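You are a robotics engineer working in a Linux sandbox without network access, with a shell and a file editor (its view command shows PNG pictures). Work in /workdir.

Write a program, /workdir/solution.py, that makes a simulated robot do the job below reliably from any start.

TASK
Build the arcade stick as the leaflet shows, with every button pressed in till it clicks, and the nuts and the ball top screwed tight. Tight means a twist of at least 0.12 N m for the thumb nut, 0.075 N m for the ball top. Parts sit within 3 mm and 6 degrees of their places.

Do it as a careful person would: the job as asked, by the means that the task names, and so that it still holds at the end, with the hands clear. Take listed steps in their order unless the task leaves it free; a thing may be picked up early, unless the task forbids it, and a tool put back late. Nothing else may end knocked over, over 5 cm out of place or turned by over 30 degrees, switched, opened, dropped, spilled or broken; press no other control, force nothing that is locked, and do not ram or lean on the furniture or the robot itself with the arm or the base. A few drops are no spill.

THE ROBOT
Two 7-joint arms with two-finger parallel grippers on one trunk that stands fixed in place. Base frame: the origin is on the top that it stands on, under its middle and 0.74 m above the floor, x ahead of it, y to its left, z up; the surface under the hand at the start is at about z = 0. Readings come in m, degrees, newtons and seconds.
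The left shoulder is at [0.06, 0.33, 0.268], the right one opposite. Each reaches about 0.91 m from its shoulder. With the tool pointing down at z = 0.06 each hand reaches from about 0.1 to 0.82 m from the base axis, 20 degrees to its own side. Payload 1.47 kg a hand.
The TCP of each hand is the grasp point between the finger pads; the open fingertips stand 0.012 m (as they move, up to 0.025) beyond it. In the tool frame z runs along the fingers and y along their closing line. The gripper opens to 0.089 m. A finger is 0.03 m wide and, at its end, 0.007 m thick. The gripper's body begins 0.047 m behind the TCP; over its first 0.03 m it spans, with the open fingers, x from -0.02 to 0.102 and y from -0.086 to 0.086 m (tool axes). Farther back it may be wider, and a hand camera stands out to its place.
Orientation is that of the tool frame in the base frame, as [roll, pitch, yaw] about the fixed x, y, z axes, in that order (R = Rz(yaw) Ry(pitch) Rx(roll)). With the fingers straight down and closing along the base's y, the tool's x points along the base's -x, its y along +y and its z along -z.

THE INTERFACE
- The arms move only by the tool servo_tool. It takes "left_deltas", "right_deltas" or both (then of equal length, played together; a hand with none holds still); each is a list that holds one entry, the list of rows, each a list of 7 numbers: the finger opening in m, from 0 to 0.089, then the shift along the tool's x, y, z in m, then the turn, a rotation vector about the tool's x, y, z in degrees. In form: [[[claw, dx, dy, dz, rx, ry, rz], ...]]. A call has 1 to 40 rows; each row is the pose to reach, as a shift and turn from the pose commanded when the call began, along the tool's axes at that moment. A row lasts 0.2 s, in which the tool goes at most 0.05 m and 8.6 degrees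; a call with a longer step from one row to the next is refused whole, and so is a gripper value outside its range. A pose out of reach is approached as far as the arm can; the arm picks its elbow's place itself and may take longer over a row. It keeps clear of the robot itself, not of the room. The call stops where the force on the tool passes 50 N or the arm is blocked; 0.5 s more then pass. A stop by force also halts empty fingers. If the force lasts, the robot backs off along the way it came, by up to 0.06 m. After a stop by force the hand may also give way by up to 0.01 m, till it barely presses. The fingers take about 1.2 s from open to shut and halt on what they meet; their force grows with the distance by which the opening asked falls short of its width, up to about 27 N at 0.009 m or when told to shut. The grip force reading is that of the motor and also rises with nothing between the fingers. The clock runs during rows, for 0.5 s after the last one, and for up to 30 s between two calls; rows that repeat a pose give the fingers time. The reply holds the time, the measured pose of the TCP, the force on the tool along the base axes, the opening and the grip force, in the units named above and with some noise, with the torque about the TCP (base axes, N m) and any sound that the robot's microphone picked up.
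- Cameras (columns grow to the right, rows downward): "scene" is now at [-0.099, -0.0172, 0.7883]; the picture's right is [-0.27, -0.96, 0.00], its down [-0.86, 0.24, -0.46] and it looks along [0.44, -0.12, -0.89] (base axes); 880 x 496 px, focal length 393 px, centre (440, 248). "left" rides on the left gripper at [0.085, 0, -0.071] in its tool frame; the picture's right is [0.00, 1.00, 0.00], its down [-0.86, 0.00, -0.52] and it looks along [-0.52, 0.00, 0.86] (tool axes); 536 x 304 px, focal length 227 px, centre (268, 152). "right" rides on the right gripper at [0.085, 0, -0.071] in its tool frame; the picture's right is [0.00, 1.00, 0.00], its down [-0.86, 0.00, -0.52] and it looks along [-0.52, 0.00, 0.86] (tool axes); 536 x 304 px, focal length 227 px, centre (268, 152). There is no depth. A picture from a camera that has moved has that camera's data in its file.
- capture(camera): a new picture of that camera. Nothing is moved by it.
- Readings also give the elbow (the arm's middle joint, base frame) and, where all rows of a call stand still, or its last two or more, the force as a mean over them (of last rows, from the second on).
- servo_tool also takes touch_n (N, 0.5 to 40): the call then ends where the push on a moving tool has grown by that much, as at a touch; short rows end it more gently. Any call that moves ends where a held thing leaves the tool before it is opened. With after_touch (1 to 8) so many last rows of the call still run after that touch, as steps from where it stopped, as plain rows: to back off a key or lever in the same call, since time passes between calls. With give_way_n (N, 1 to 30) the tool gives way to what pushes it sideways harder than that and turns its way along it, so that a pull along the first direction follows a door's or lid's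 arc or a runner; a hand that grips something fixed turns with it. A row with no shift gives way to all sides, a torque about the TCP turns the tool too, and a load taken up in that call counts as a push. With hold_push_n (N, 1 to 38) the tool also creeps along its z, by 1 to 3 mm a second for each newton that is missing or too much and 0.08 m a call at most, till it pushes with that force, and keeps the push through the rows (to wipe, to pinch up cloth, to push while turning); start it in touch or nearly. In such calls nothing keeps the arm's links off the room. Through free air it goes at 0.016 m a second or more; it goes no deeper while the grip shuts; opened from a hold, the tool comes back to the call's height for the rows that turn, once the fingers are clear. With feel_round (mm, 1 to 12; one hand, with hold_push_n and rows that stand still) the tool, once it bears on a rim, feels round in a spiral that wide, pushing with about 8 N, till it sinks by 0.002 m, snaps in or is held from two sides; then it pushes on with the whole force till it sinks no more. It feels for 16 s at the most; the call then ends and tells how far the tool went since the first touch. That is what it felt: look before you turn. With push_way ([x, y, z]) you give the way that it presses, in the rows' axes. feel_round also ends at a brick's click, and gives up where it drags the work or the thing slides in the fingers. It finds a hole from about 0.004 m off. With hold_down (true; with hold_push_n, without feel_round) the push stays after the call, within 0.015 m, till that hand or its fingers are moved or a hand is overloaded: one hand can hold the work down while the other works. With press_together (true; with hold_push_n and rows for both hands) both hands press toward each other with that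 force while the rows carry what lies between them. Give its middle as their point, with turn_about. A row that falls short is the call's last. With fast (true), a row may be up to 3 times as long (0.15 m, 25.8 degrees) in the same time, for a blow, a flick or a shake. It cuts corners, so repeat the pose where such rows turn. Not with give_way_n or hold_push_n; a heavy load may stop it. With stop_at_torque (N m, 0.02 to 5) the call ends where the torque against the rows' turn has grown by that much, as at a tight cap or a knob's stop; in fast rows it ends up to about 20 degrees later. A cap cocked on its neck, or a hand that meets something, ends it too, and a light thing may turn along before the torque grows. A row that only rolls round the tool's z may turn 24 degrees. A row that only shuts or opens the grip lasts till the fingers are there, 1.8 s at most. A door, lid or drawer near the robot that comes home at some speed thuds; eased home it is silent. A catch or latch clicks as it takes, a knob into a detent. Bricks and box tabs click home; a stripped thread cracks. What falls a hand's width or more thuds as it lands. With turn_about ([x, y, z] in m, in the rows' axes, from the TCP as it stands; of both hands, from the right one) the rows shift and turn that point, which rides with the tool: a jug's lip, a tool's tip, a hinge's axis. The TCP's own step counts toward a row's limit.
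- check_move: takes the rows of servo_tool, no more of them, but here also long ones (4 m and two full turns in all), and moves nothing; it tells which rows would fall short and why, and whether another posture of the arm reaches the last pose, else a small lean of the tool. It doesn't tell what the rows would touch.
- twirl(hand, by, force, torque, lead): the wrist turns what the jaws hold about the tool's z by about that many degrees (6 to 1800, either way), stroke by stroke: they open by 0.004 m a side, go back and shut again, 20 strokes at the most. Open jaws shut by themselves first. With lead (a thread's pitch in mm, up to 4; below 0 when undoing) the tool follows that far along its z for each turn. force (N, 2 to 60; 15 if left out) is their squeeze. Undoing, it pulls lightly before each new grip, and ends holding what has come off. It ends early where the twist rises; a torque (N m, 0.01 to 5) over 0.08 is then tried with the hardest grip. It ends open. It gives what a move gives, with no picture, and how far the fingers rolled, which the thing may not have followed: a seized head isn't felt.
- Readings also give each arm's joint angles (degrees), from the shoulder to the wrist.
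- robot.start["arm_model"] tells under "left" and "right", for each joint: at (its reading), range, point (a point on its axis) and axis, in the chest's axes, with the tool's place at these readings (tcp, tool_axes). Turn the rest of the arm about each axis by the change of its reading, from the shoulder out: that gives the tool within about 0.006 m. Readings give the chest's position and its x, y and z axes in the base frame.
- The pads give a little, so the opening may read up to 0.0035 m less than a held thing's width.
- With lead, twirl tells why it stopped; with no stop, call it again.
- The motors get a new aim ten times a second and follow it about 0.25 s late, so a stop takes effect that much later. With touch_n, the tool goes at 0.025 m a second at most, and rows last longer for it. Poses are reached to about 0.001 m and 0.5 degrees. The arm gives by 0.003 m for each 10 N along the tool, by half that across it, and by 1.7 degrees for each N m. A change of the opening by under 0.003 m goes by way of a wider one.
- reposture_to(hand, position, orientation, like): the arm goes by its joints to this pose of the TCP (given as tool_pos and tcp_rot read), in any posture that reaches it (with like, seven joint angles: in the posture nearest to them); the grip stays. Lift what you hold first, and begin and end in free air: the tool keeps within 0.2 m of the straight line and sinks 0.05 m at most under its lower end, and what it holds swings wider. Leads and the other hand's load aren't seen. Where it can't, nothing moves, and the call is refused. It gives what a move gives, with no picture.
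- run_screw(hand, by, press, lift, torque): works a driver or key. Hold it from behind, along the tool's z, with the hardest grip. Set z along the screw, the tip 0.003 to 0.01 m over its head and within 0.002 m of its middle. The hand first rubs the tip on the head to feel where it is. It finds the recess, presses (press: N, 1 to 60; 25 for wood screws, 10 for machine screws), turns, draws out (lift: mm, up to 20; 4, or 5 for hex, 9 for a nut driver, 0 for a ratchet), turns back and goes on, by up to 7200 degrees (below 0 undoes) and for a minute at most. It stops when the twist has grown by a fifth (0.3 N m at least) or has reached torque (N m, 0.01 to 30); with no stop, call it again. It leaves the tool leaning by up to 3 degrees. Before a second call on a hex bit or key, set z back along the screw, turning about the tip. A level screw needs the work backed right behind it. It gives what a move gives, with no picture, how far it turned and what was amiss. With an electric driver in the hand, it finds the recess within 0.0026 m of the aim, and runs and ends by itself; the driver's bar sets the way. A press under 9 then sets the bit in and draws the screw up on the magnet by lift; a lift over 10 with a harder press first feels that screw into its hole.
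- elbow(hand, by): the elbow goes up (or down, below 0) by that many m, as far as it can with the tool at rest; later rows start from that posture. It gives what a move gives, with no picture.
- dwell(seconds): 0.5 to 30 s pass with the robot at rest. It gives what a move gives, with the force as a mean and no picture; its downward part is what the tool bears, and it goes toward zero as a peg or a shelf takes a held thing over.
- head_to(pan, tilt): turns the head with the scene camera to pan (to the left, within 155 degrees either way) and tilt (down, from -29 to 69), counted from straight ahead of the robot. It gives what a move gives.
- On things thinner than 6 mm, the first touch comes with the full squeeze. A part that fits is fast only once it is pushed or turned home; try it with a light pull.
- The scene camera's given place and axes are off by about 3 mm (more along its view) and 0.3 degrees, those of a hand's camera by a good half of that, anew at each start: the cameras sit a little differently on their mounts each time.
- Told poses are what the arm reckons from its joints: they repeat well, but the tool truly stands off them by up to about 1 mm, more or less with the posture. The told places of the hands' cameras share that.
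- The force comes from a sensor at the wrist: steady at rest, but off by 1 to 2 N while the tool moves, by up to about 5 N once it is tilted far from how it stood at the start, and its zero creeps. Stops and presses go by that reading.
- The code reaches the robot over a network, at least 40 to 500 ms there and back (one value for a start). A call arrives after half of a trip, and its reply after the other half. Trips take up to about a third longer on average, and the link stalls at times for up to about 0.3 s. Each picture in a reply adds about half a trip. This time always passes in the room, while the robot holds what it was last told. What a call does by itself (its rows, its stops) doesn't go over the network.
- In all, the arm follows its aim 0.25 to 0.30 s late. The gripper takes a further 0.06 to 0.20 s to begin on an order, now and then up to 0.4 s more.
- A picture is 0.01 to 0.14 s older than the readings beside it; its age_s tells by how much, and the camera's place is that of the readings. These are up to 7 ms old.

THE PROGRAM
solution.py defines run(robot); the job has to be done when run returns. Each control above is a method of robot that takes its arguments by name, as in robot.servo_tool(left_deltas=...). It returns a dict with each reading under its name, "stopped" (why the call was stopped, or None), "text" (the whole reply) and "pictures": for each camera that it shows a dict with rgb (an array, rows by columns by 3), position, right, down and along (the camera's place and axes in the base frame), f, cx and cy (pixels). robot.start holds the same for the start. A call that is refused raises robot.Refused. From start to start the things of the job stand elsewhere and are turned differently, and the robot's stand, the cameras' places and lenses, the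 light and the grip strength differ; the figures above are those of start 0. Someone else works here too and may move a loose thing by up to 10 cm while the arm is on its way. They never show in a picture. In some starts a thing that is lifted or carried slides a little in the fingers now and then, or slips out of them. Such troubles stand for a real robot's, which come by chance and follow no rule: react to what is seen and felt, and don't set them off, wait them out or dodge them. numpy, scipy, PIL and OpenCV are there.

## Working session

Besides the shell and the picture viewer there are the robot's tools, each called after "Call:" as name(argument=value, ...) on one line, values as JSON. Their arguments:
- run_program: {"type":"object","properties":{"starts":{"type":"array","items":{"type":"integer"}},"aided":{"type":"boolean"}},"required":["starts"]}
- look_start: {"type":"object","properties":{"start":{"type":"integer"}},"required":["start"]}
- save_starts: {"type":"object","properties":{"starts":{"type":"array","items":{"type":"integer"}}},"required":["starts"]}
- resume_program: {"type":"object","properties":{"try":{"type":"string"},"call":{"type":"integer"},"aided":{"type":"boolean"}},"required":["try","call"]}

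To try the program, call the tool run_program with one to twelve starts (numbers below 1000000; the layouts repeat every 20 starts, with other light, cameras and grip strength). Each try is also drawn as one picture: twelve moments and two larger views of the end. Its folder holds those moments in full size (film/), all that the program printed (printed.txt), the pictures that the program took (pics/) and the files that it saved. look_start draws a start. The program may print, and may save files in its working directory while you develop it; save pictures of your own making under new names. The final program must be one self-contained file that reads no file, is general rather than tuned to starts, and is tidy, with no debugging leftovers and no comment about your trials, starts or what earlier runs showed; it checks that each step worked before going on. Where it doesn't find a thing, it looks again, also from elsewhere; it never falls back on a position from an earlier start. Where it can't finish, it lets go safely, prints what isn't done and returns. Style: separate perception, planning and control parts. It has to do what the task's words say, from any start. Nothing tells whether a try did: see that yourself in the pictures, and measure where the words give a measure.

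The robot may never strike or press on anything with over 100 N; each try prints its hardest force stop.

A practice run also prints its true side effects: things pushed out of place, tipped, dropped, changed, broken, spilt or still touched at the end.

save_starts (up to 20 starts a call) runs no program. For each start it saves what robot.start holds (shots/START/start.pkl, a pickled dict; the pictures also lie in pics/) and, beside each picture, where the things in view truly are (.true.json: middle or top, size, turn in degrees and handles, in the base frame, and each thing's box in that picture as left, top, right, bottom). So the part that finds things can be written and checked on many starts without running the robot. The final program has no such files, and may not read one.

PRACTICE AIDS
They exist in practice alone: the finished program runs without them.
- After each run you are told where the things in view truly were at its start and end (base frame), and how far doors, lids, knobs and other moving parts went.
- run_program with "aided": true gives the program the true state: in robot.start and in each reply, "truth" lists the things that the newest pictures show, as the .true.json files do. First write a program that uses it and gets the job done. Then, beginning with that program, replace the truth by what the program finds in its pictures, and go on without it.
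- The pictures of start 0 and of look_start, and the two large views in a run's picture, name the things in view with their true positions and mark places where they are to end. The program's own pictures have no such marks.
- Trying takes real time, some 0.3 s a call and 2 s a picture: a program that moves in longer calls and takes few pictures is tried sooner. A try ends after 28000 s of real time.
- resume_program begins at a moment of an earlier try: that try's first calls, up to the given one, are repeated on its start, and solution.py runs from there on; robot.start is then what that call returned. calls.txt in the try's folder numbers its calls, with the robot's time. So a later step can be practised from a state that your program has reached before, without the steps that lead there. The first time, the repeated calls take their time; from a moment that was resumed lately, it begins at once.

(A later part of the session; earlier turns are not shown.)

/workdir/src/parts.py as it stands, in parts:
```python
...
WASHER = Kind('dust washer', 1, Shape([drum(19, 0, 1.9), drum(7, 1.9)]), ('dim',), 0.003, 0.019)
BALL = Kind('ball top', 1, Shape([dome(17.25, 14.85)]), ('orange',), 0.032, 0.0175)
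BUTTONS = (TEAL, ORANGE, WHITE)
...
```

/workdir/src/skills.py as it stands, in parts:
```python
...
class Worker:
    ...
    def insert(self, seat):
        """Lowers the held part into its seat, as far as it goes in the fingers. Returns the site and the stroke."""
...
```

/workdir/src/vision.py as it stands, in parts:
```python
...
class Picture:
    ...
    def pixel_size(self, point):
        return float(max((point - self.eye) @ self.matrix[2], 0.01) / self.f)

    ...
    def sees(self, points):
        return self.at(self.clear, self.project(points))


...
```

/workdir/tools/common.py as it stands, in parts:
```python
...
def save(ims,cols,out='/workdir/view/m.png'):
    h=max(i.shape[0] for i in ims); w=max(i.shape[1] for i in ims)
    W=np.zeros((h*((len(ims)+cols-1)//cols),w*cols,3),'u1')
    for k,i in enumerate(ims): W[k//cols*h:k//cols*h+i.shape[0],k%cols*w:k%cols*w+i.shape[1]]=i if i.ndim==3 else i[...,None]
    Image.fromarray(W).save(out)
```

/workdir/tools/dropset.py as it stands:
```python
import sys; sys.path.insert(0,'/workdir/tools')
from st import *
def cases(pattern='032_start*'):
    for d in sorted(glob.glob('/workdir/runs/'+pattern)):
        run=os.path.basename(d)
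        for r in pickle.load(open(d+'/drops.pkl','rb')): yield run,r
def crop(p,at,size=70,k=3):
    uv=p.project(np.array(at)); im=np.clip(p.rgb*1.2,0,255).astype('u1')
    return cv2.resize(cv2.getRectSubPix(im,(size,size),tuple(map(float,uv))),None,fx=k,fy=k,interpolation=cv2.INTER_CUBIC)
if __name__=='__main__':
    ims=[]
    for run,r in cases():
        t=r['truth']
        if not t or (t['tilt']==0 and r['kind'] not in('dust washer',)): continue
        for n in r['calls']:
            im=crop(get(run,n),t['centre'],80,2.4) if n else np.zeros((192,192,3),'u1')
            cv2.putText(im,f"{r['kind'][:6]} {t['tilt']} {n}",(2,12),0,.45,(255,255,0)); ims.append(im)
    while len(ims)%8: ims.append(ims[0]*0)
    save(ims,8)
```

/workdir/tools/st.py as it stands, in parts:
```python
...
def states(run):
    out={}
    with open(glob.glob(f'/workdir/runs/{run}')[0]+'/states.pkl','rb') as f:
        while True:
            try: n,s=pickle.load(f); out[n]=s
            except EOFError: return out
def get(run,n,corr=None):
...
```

View /workdir/view/m.png

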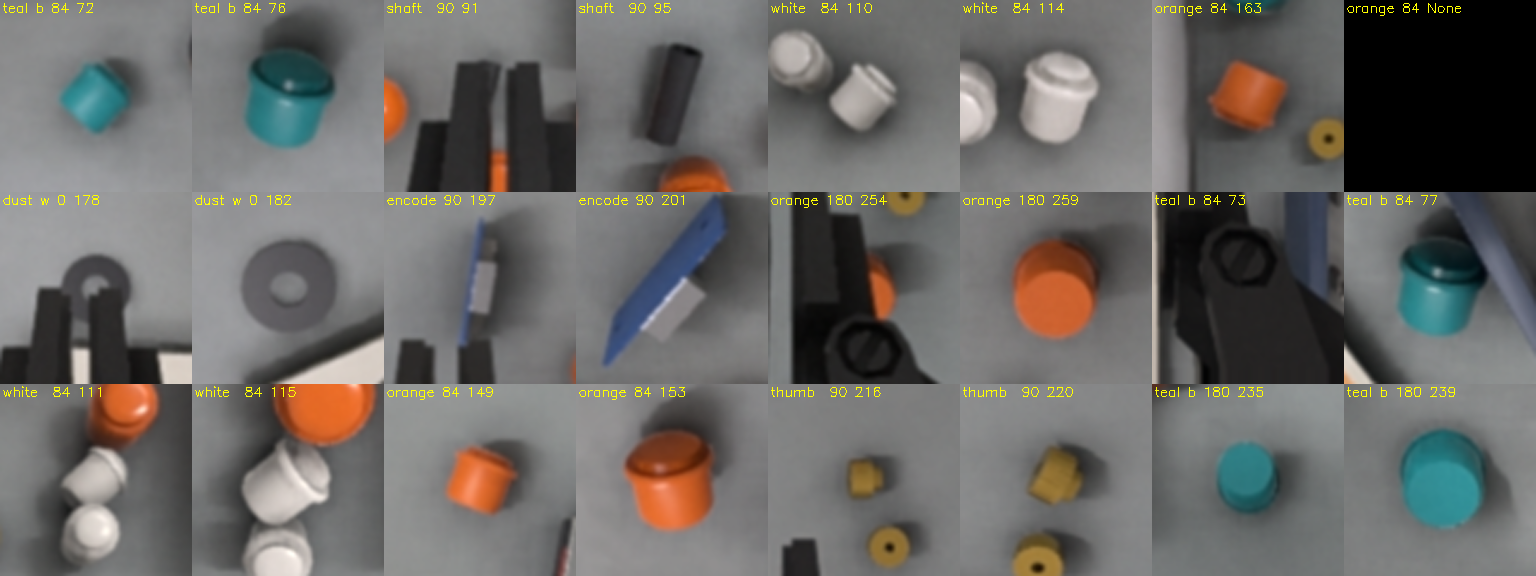

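```bash
cd /workdir && cat > /tmp/a.py <<'E'
import sys; sys.path.insert(0,'/workdir/tools')
from dropset import *
run='032_start10'; ims=[]
for _,r in cases(run):
    b=[t for t in r['all'] if t['name'].endswith('ball top')]
    if b: print(r['calls'],b[0]['centre'],b[0]['tilt'],b[0]['yaw'])
for n in sorted(states(run)):
    if n<140: continue
    p=get(run,n); at=np.array([.2,-.644,.017])
    if p.sees(at) and p.pixel_size(at)<.0016:
        im=crop(p,at,56,3.4); cv2.putText(im,str(n),(2,12),0,.45,(255,255,0)); ims.append(im)
save(ims,8)
E
python3 /tmp/a.py
```

```text
(91, 95) [0.372, -0.623, 0.016] 0 -71.0
(129, 133) [0.372, -0.623, 0.016] 0 -71.0
(197, 201) [0.2, -0.644, 0.017] 110 98.0
(235, 239) [0.2, -0.644, 0.017] 110 98.0
(254, 259) [0.2, -0.644, 0.017] 110 98.0
```

View /workdir/view/m.png

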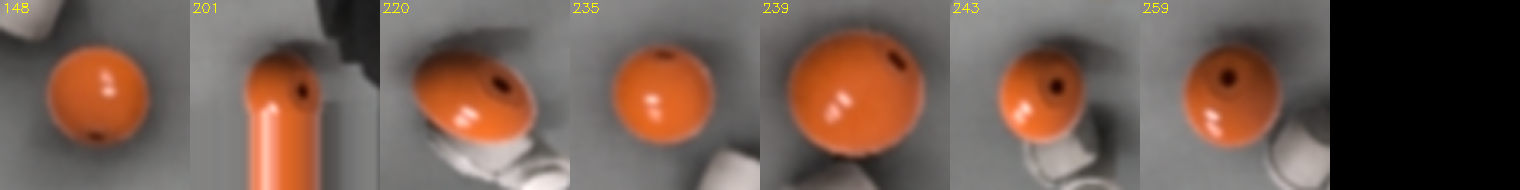

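```bash
cd /workdir && wc -l src/*.py && ls tools exp runs | head -120
```

```text
   124 src/control.py
   177 src/finders.py
    97 src/geometry.py
   123 src/grasps.py
   192 src/job.py
    84 src/kin.py
   144 src/parts.py
   183 src/planning.py
   143 src/robot_model.py
   194 src/scene.py
   347 src/skills.py
   270 src/vision.py
  2078 total
exp:
drops.py
probe.py

runs:
002_start1
003_start0
004_start4
005_start0
006_start0
007_start0
008_start14
008_start3
008_start5
008_start7
009_start0
010_start0
011_start0
012_start0
013_start0
014_start0
015_start0
016_start0
017_start0
018_start20
018_start21
018_start22
018_start29
019_start40
019_start42
020_start42
021_start42
022_start40
022_start41
022_start42
022_start43
023_start44
023_start45
023_start48
023_start59
024_start48
025_start0
026_start2
027_start46
027_start47
027_start50
027_start51
027_start52
027_start53
027_start54
027_start55
027_start56
027_start57
027_start58
028_start65
028_start68
028_start76
028_start79
029_start2
030_start2
031_start65
031_start68
031_start75
031_start76
032_start10
032_start11

tools:
__pycache__
alltruth.py
bench.py
build.py
bundle.py
carve.py
carve_plan.pkl
carve_run.py
common.py
crop.py
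dev.py
digest.sh
dims.py
dropset.py
ed.py
exp.py
lay.py
layouts.py
mont.py
overlay_arm.py
par.sh
reach.py
st.py
truths.py
vis.py
```

```bash
cd /workdir && cat src/geometry.py src/robot_model.py src/parts.py
```

```text
import copy
import itertools
from dataclasses import dataclass, field

import cv2
import numpy as np
from scipy.spatial.transform import Rotation


# ============================================================================
# Geometry
# ============================================================================

MM = 0.001
UP = np.array([0.0, 0.0, 1.0])


def rot_z(deg):
    a = np.radians(np.asarray(deg, float))
    c, s, o, i = np.cos(a), np.sin(a), np.zeros_like(a), np.ones_like(a)
    return np.stack([c, -s, o, s, c, o, o, o, i], -1).reshape(a.shape + (3, 3))


def rot_y(deg):
    a = np.radians(np.asarray(deg, float))
    c, s, o, i = np.cos(a), np.sin(a), np.zeros_like(a), np.ones_like(a)
    return np.stack([c, o, s, o, i, o, -s, o, c], -1).reshape(a.shape + (3, 3))


def rot_vec(deg):
    return Rotation.from_rotvec(deg, degrees=True).as_matrix()


def turn_of(R):
    return Rotation.from_matrix(R).as_rotvec(degrees=True)


def wrap(deg, period=360.0):
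    return (np.asarray(deg) + period / 2) % period - period / 2


def norm(v):
    return np.linalg.norm(v, axis=-1)


def unit(v):
    return v / np.maximum(norm(v), 1e-12)[..., None]


def bearing(v):
    return float(np.degrees(np.arctan2(v[1], v[0])))


class Pose:
    """A rigid frame: place p and axes R. `a @ b` chains frames, `a(x)` maps points."""

    def __init__(self, p=(0.0, 0.0, 0.0), R=None):
        self.p = np.array(p, float)
        self.R = np.eye(3) if R is None else np.array(R, float)

    def __matmul__(self, other):
        return Pose(self(other.p), self.R @ other.R)

    def __call__(self, points):
        return np.asarray(points, float) @ self.R.T + self.p

    def inverse(self):
        return Pose(-self.p @ self.R, self.R.T)

    def shifted(self, by):
        return Pose(self.p + by, self.R)

    def raised(self, by):
        return self.shifted(by * UP)

    @property
    def yaw(self):
        return bearing(self.R[:, 0])

    @property
    def tilt(self):
        return float(np.degrees(np.arccos(np.clip(self.R[2, 2], -1, 1))))


def upright(p, yaw=0.0):
    return Pose(p, rot_z(yaw))


def tool_down(heading=0.0, pitch=0.0):
    """Tool axes with the fingers down and the camera facing `heading`; `pitch` swings the fingertips that way."""
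    return rot_z(heading) @ rot_y(-pitch) @ np.diag([-1.0, 1.0, -1.0])


LOG = []  # DEV
def log(*items):  # DEV
    with np.printoptions(precision=2, suppress=True, linewidth=200), open('log.txt', 'a') as out:  # DEV
        print(*items, file=out)  # DEV
from geometry import *
# ============================================================================
# The robot's build
# ============================================================================

FULL_OPEN = 0.089
FINGER_HALF_WIDTH = 0.015
CAMERA_IN_TOOL = Pose([0.085, 0.0, -0.071], [[0, -0.8567, -0.5158], [1, 0, 0], [0, -0.5158, 0.8567]])


def fingertip(width):
    """How far the fingertips stand beyond the TCP at this opening."""
    return np.sqrt(0.055 ** 2 - (width / 2 - 0.0095) ** 2) - 0.0305


def sphere_chain(a, b, radius):
    """Rows of x, y, z, radius (m) that fill a capsule given in mm."""
    a, b = np.array(a, float), np.array(b, float)
    steps = np.linspace(0, 1, int(np.ceil(norm(b - a) / radius)) + 1)[:, None]
    return np.c_[a + steps * (b - a), np.full(len(steps), radius)] * MM


def finger_spheres(width):
    half, tip = width / 2 / MM, fingertip(width) / MM
    rows = []
    for side in (1, -1):
        rows += [(x, side * (half + 3.3), tip - z, 3.6) for x in (-12, -4, 4, 12) for z in (3.6, 12)]
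        rows += [(x, side * (half + 6), tip - z, 7) for x in (-7, 7) for z in (17, 31)]
        rows += [(0, side * (half + y), tip - z, 14) for y, z in ((8, 46), (22, 59), (34, 68))]
    return np.array(rows) * MM


PALM_SPHERES = np.array([
    (0, -30, -68, 25), (0, 0, -68, 25), (0, 30, -68, 25), (0, -20, -100, 34), (0, 20, -100, 34), (0, 0, -135, 46),
    (0, 0, -170, 50), (-38, 0, -100, 29), (62, 0, -105, 14), (92, 0, -82, 22)]) * MM

LINK_CAPSULES = [
    (0, (0, 0, -180), (0, 0, -20), 52), (0, (0, -10, 0), (0, 68, 0), 52),
    (1, (0, 70, 40), (0, 70, 115), 48), (1, (0, 20, 125), (0, 0, 190), 48),
    (2, (0, 5, 235), (20, 10, 280), 47), (2, (52, 19, 293), (52, -20, 293), 52),
    (3, (0, -70, 0), (-5, -72, 8), 52), (3, (-35, -85, 40), (-80, -84, 85), 39), (3, (-80, -50, 98), (-80, 0, 100), 47),
    (3, (-79, 0, 140), (-78, 0, 180), 44),
    (4, (0, 0, -150), (0, -30, -112), 40), (4, (0, -56, -78), (0, -56, -40), 31), (4, (0, 0, 0), (0, -50, 0), 41),
    (5, (0, 19, 0), (-78, 2, -4), 41), (5, (-40, 0, 28), (-76, 0, 52), 40)]

HEAD_POLE = np.vstack([sphere_chain((0, 0, 10), (0, 0, 30), 62), sphere_chain((0, 0, 105), (58, 0, 105), 30),
                       sphere_chain((0, 0, 130), (-160, 0, 740), 28), sphere_chain((-125, 0, 830), (-125, 0, 831), 100)])


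class Kinematics:
    """One arm: its frames for given joint angles, and its postures for a given tool pose."""

    UPPER = np.array([0.0525, 0.0, 0.293])
    FORE = np.array([-0.0775, 0.0, 0.3425])
    HAND = np.array([-0.076, 0.0, 0.247])

    def __init__(self, model, chest):
        self.shoulder = np.array(model['point'][0]) + chest
        odd = np.sign(model['axis'][0][2])
        self.sign = np.array([odd, 1, odd, 1, odd, 1, odd])
        self.low, self.high = np.array(model['range'], float).T
        chains = [(link, sphere_chain(a, b, r) * (1, odd, 1, 1)) for link, a, b, r in LINK_CAPSULES]
        self.links = [np.vstack([c for link, c in chains if link == k]) for k in range(6)]
        self.link_of = np.concatenate([np.full(len(s), k) for k, s in enumerate(self.links)])
        self.foot_guard = np.r_[self.shoulder + (0.014, 0, -0.208), 0.049]

    def frames(self, q):
        """Axes and origins of the seven links; the last is the tool."""
        a = np.asarray(q, float) * self.sign
        axes = [rot_z(a[..., 0])]
        for j in range(1, 7):
            axes.append(axes[-1] @ (rot_y(a[..., j]) if j % 2 else rot_z(a[..., j] + (180 if j == 6 else 0))))
        shoulder = np.broadcast_to(self.shoulder, a.shape[:-1] + (3,))
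        elbow = shoulder + axes[2] @ self.UPPER
        wrist = elbow + axes[3] @ self.FORE
        return axes, [shoulder, shoulder, shoulder, elbow, wrist, wrist, wrist + axes[5] @ self.HAND]

    def tool(self, q):
        axes, origins = self.frames(q)
        return Pose(origins[6], axes[6])

    def spheres(self, q, hand):
        """Centres and radii of the spheres round the links, followed by those of `hand` (tool frame)."""
        axes, origins = self.frames(q)
        groups = self.links + [hand]
        centres = [s[:, :3] @ np.swapaxes(R, -1, -2) + o[..., None, :] for s, R, o in zip(groups, axes, origins)]
        return np.concatenate(centres, -2), np.concatenate([s[:, 3] for s in groups])

    def jacobian(self, q):
        axes, origins = self.frames(q)
        spin = np.stack([axes[j][..., 1 if j % 2 else 2] * self.sign[j] for j in range(7)], -2)
        lever = origins[6][..., None, :] - np.stack(origins, -2)
        return np.swapaxes(np.concatenate([np.cross(spin, lever), spin], -1), -1, -2)

    def follow(self, q, shift, turn=(0, 0, 0), steps=4):
        """Joint angles along a straight tool move, taking the least joint motion as the servo does."""
        twist = np.concatenate(np.broadcast_arrays(shift, np.radians(turn)), -1)[..., None] / steps

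        def advance(at):
            J = self.jacobian(at)
            Jt = np.swapaxes(J, -1, -2)
            return np.degrees(Jt @ np.linalg.inv(J @ Jt + 1e-7 * np.eye(6)) @ twist)[..., 0]

        path = [np.array(q, float)]
        for _ in range(steps):
            path.append(path[-1] + advance(path[-1] + advance(path[-1]) / 2))
        return np.stack(path)

    def limit_gap(self, q):
        return np.minimum(q - self.low, self.high - q)

    def postures(self, pose, step=4.0):
        """Joint angles, sampled along the arm's free motion, that put the tool at `pose`."""
        psi = np.radians(np.arange(0, 360, step))[:, None]
        z = pose.R[:, 2]
        x6 = np.cos(psi) * pose.R[:, 0] + np.sin(psi) * pose.R[:, 1]
        span = pose.p - self.HAND[2] * z - self.HAND[0] * x6 - self.shoulder
        upper, fore = norm(self.UPPER), norm(self.FORE)
        with np.errstate(invalid='ignore'):
            bend = np.arccos((norm(span) ** 2 - upper ** 2 - fore ** 2) / (2 * upper * fore))
            q4 = np.degrees(bend + np.arctan2(*self.UPPER[::2]) - np.arctan2(*self.FORE[::2]))
            local = self.UPPER @ rot_y(q4) + self.FORE
            along, across = span @ z, np.sum(span * x6, 1)
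            spread = np.arccos(local[:, 2] / np.hypot(along, across))
        found = []
        for side in (1, -1):
            t = (np.arctan2(across, along) + side * spread)[:, None]
            z4 = np.cos(t) * z + np.sin(t) * x6
            x4 = unit(span - local[:, 2:] * z4) * np.sign(local[:, :1])
            y4, y6 = np.cross(z4, x4), np.cross(z, x6)
            R3 = np.stack([x4, y4, z4], -1) @ rot_y(-q4)
            q5 = np.arctan2(-np.sum(y6 * x4, 1), np.sum(y6 * y4, 1))
            for lean in (1, -1):
                q1 = np.arctan2(lean * R3[:, 1, 2], lean * R3[:, 0, 2])
                q2 = lean * np.arccos(np.clip(R3[:, 2, 2], -1, 1))
                q3 = np.arctan2(lean * R3[:, 2, 1], -lean * R3[:, 2, 0])
                found.append(np.degrees(np.stack([q1, q2, q3, np.radians(q4), q5, -t[:, 0], -psi[:, 0] - np.pi], 1)))
        q = np.concatenate(found)
        q = q[np.isfinite(q).all(1)] * self.sign
        q[:, [0, 2, 4, 5, 6]] = wrap(q[:, [0, 2, 4, 5, 6]])
        return q[(self.limit_gap(q) > 0).all(1)]


from robot_model import *
# ============================================================================
# The kit. A part's frame has its origin in the middle of its underside;
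# for the case, the panel and the board, x runs to the leaflet's right and y to its back.
# ============================================================================

def drum(radius, low, high=None, at=(0, 0)):
    """Corners of an upright cylinder, or of a flat disc, given in mm."""
    a = np.linspace(0, 2 * np.pi, 48, endpoint=False)
    rim = np.c_[np.cos(a), np.sin(a)] * radius + at
    return np.vstack([np.c_[rim, np.full(len(a), z)] for z in {low, low if high is None else high}]) * MM


def block(xs, ys, zs):
    """Corners of a box, or of a flat rectangle, given in mm."""
    return np.array(list(itertools.product(xs, ys, zs)), float) * MM


def dome(radius, centre_z):
    heights = radius * np.sin(np.radians(np.arange(-84, 90, 7)))
    return np.vstack([drum(np.sqrt(radius ** 2 - h ** 2), centre_z + h) for h in heights if centre_z + h >= 0])


def slab(half_x, half_y, corner, low, high=None):
    """Corners of a box, or of a flat rectangle, with rounded upright edges, given in mm."""
    return np.vstack([drum(corner, low, high, (sx * (half_x - corner), sy * (half_y - corner)))[::4]
                      for sx in (1, -1) for sy in (1, -1)])


ANY = np.zeros(3)
DARKER = np.full(3, 1 / 3)
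BLUER = np.array([0.7, 0.0, -0.7])


@dataclass
class Shape:
    """Convex `pieces` from the bottom up, and `sunk` ones that show only through the last of them.

    `contrast` tells for the first pieces how they differ in colour from what surrounds them.
    """
    pieces: list
    contrast: tuple = ()
    sunk: tuple = ()

    def placed(self, pose):
        return Shape([pose(piece) for piece in self.pieces], self.contrast, tuple(pose(piece) for piece in self.sunk))


def button_shape(flange, contrast=()):
    body = np.vstack([drum(flange - 3.8, 0), drum(flange - 2.1, 2.7, 21)])
    return Shape([drum(flange - 0.2, 21.3, 22.9), body, drum(flange - 0.8, 24.1), drum(flange - 3.9, 27.3)], contrast)


@dataclass(eq=False)
class Kind:
    """A kind of part: how many there are, its look and its size. A `symmetry` of 0 means that it is round."""
    name: str
    count: int
    shape: Shape
    colours: tuple
    height: float
    radius: float = 0.0
    half: tuple = (0.0, 0.0)
    symmetry: float = 0.0

    @property
    def reach(self):
        return self.radius + float(norm(np.array(self.half)))


STUDS = np.array([(-98, 63), (98, 63), (98, -63), (-98, -63)])
LEVER_AT = np.array([-58, -6])
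BOARD_AT = np.array([40, 30])
TEAL_HOLES = np.array([(2, 2), (40, 10), (78, 6)])
ORANGE_HOLES = np.array([(2, -36), (40, -28), (78, -32)])
WHITE_HOLES = np.array([(-8, 50), (25, 50), (58, 50)])

PANEL_PRINT = [slab(110, 75, 6, 3), block((-86, 86), (-68, -64), (3,)), drum(33, 3, at=LEVER_AT), drum(29.5, 3, at=LEVER_AT)]
PANEL_CONTRAST = (-DARKER, -BLUER, BLUER, -BLUER)
PANEL_HOLES = [drum(radius, 3, at=at) for radius, holes in
               ((11.2, [LEVER_AT]), (15.45, TEAL_HOLES), (15.45, ORANGE_HOLES), (12.4, WHITE_HOLES)) for at in holes]

CASE_WALLS = np.vstack([slab(106.5, 71.5, 6, 0), slab(109, 74, 6, 4, 44), slab(109.5, 74.5, 6, 48)])

CASE = Kind('case', 1, Shape([CASE_WALLS, slab(101.7, 66.7, 12, 48)], (BLUER, -BLUER, -BLUER), (slab(102.8, 67.8, 12, 8.2),)),
            ('navy',), 0.048, half=(0.11, 0.075), symmetry=360)
PANEL = Kind('panel', 1, Shape(PANEL_PRINT + PANEL_HOLES, PANEL_CONTRAST), ('pale teal',), 0.003, half=(0.11, 0.075), symmetry=360)
LEVER = Kind('lever unit', 1, Shape([block((-24.9, 24.9), (-24.9, 24.9), (0, 16.5)), block((-25.6, 25.6), (-25.6, 25.6), (32, 33.7)),
                                     drum(4.25, 34, 73), drum(2.7, 73, 82.5)], (DARKER,)),
             ('dark', 'white', 'red'), 0.034, half=(0.026, 0.026), symmetry=90)
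BOARD = Kind('encoder board', 1, Shape([block((-33, 33), (-19.9, 19.9), (0, 1.3)), block((-5.8, 5.8), (-5.8, 5.8), (2.9,)),
                                        drum(2.3, 1.3, at=(-26.1, 0)), drum(2.3, 1.3, at=(26.1, 0)),
                                        block((-12, 12), (10.7, 20), (10.5,)), block((-26, 26), (-20.1, -12.8), (1.6, 11.2))]),
             ('blue',), 0.011, half=(0.033, 0.02), symmetry=360)
NUT = Kind('thumb nut', 4, Shape([drum(9.9, 4.8, 16), drum(2.3, 16)], (ANY, DARKER)), ('brass',), 0.016, 0.01)
TEAL = Kind('teal button', 3, button_shape(16.3), ('teal',), 0.029, 0.0165)
ORANGE = Kind('orange button', 3, button_shape(16.3), ('orange',), 0.029, 0.0165)
WHITE = Kind('white button', 3, button_shape(13.6, (-DARKER,)), ('white',), 0.029, 0.0135)
SLEEVE = Kind('shaft sleeve', 1, Shape([drum(6.4, 0, 37.5)], (DARKER,)), ('dark',), 0.038, 0.007)
WASHER = Kind('dust washer', 1, Shape([drum(19, 0, 1.9), drum(7, 1.9)]), ('dim',), 0.003, 0.019)
BALL = Kind('ball top', 1, Shape([dome(17.25, 14.85)]), ('orange',), 0.032, 0.0175)
BUTTONS = (TEAL, ORANGE, WHITE)
LOOSE_KINDS = [LEVER, BOARD, NUT, TEAL, ORANGE, WHITE, SLEEVE, WASHER, BALL]
STAND_HEIGHT = {PANEL: 0.012, WASHER: 0.010}


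@dataclass
class Solid:
    """An upright prism on the table: a rectangle (`half`) grown by `radius`, up to height `top`."""
    centre: np.ndarray
    top: float
    radius: float = 0.0
    half: tuple = (0.0, 0.0)
    yaw: float = 0.0

    def plan_distance(self, points):
        local = np.abs((points[..., :2] - self.centre[:2]) @ rot_z(self.yaw)[:2, :2]) - self.half
        return norm(np.maximum(local, 0)) + np.minimum(local.max(-1), 0) - self.radius

    def distance(self, points):
        side, above = self.plan_distance(points), points[..., 2] - self.top
        return np.hypot(np.maximum(side, 0), np.maximum(above, 0)) + np.minimum(np.maximum(side, above), 0)


@dataclass
class Room:
    """The fixed surroundings: the wall on the right, and the leaflets (y from, y to, x of the foot) that lean at the back."""
    wall_y: float
    leaflets: list

    LEAFLET_NORMAL = np.array([-0.81, 0.0, 0.587])
    LEAFLET_HEIGHT = 0.27
    LEAFLET_DEPTH = 0.19

    def distance(self, points):
        x, y, z = np.moveaxis(points, -1, 0)
        gap = np.minimum(y - self.wall_y, min(foot for *_, foot in self.leaflets) + self.LEAFLET_DEPTH - x)
        for low, high, foot in self.leaflets:
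            front = np.maximum((points - (foot, 0, 0)) @ self.LEAFLET_NORMAL, z - self.LEAFLET_HEIGHT)
            beside = np.maximum(low - y, y - high)
            gap = np.minimum(gap, np.hypot(np.maximum(front, 0), np.maximum(beside, 0)) + np.minimum(np.maximum(front, beside), 0))
        return gap
```

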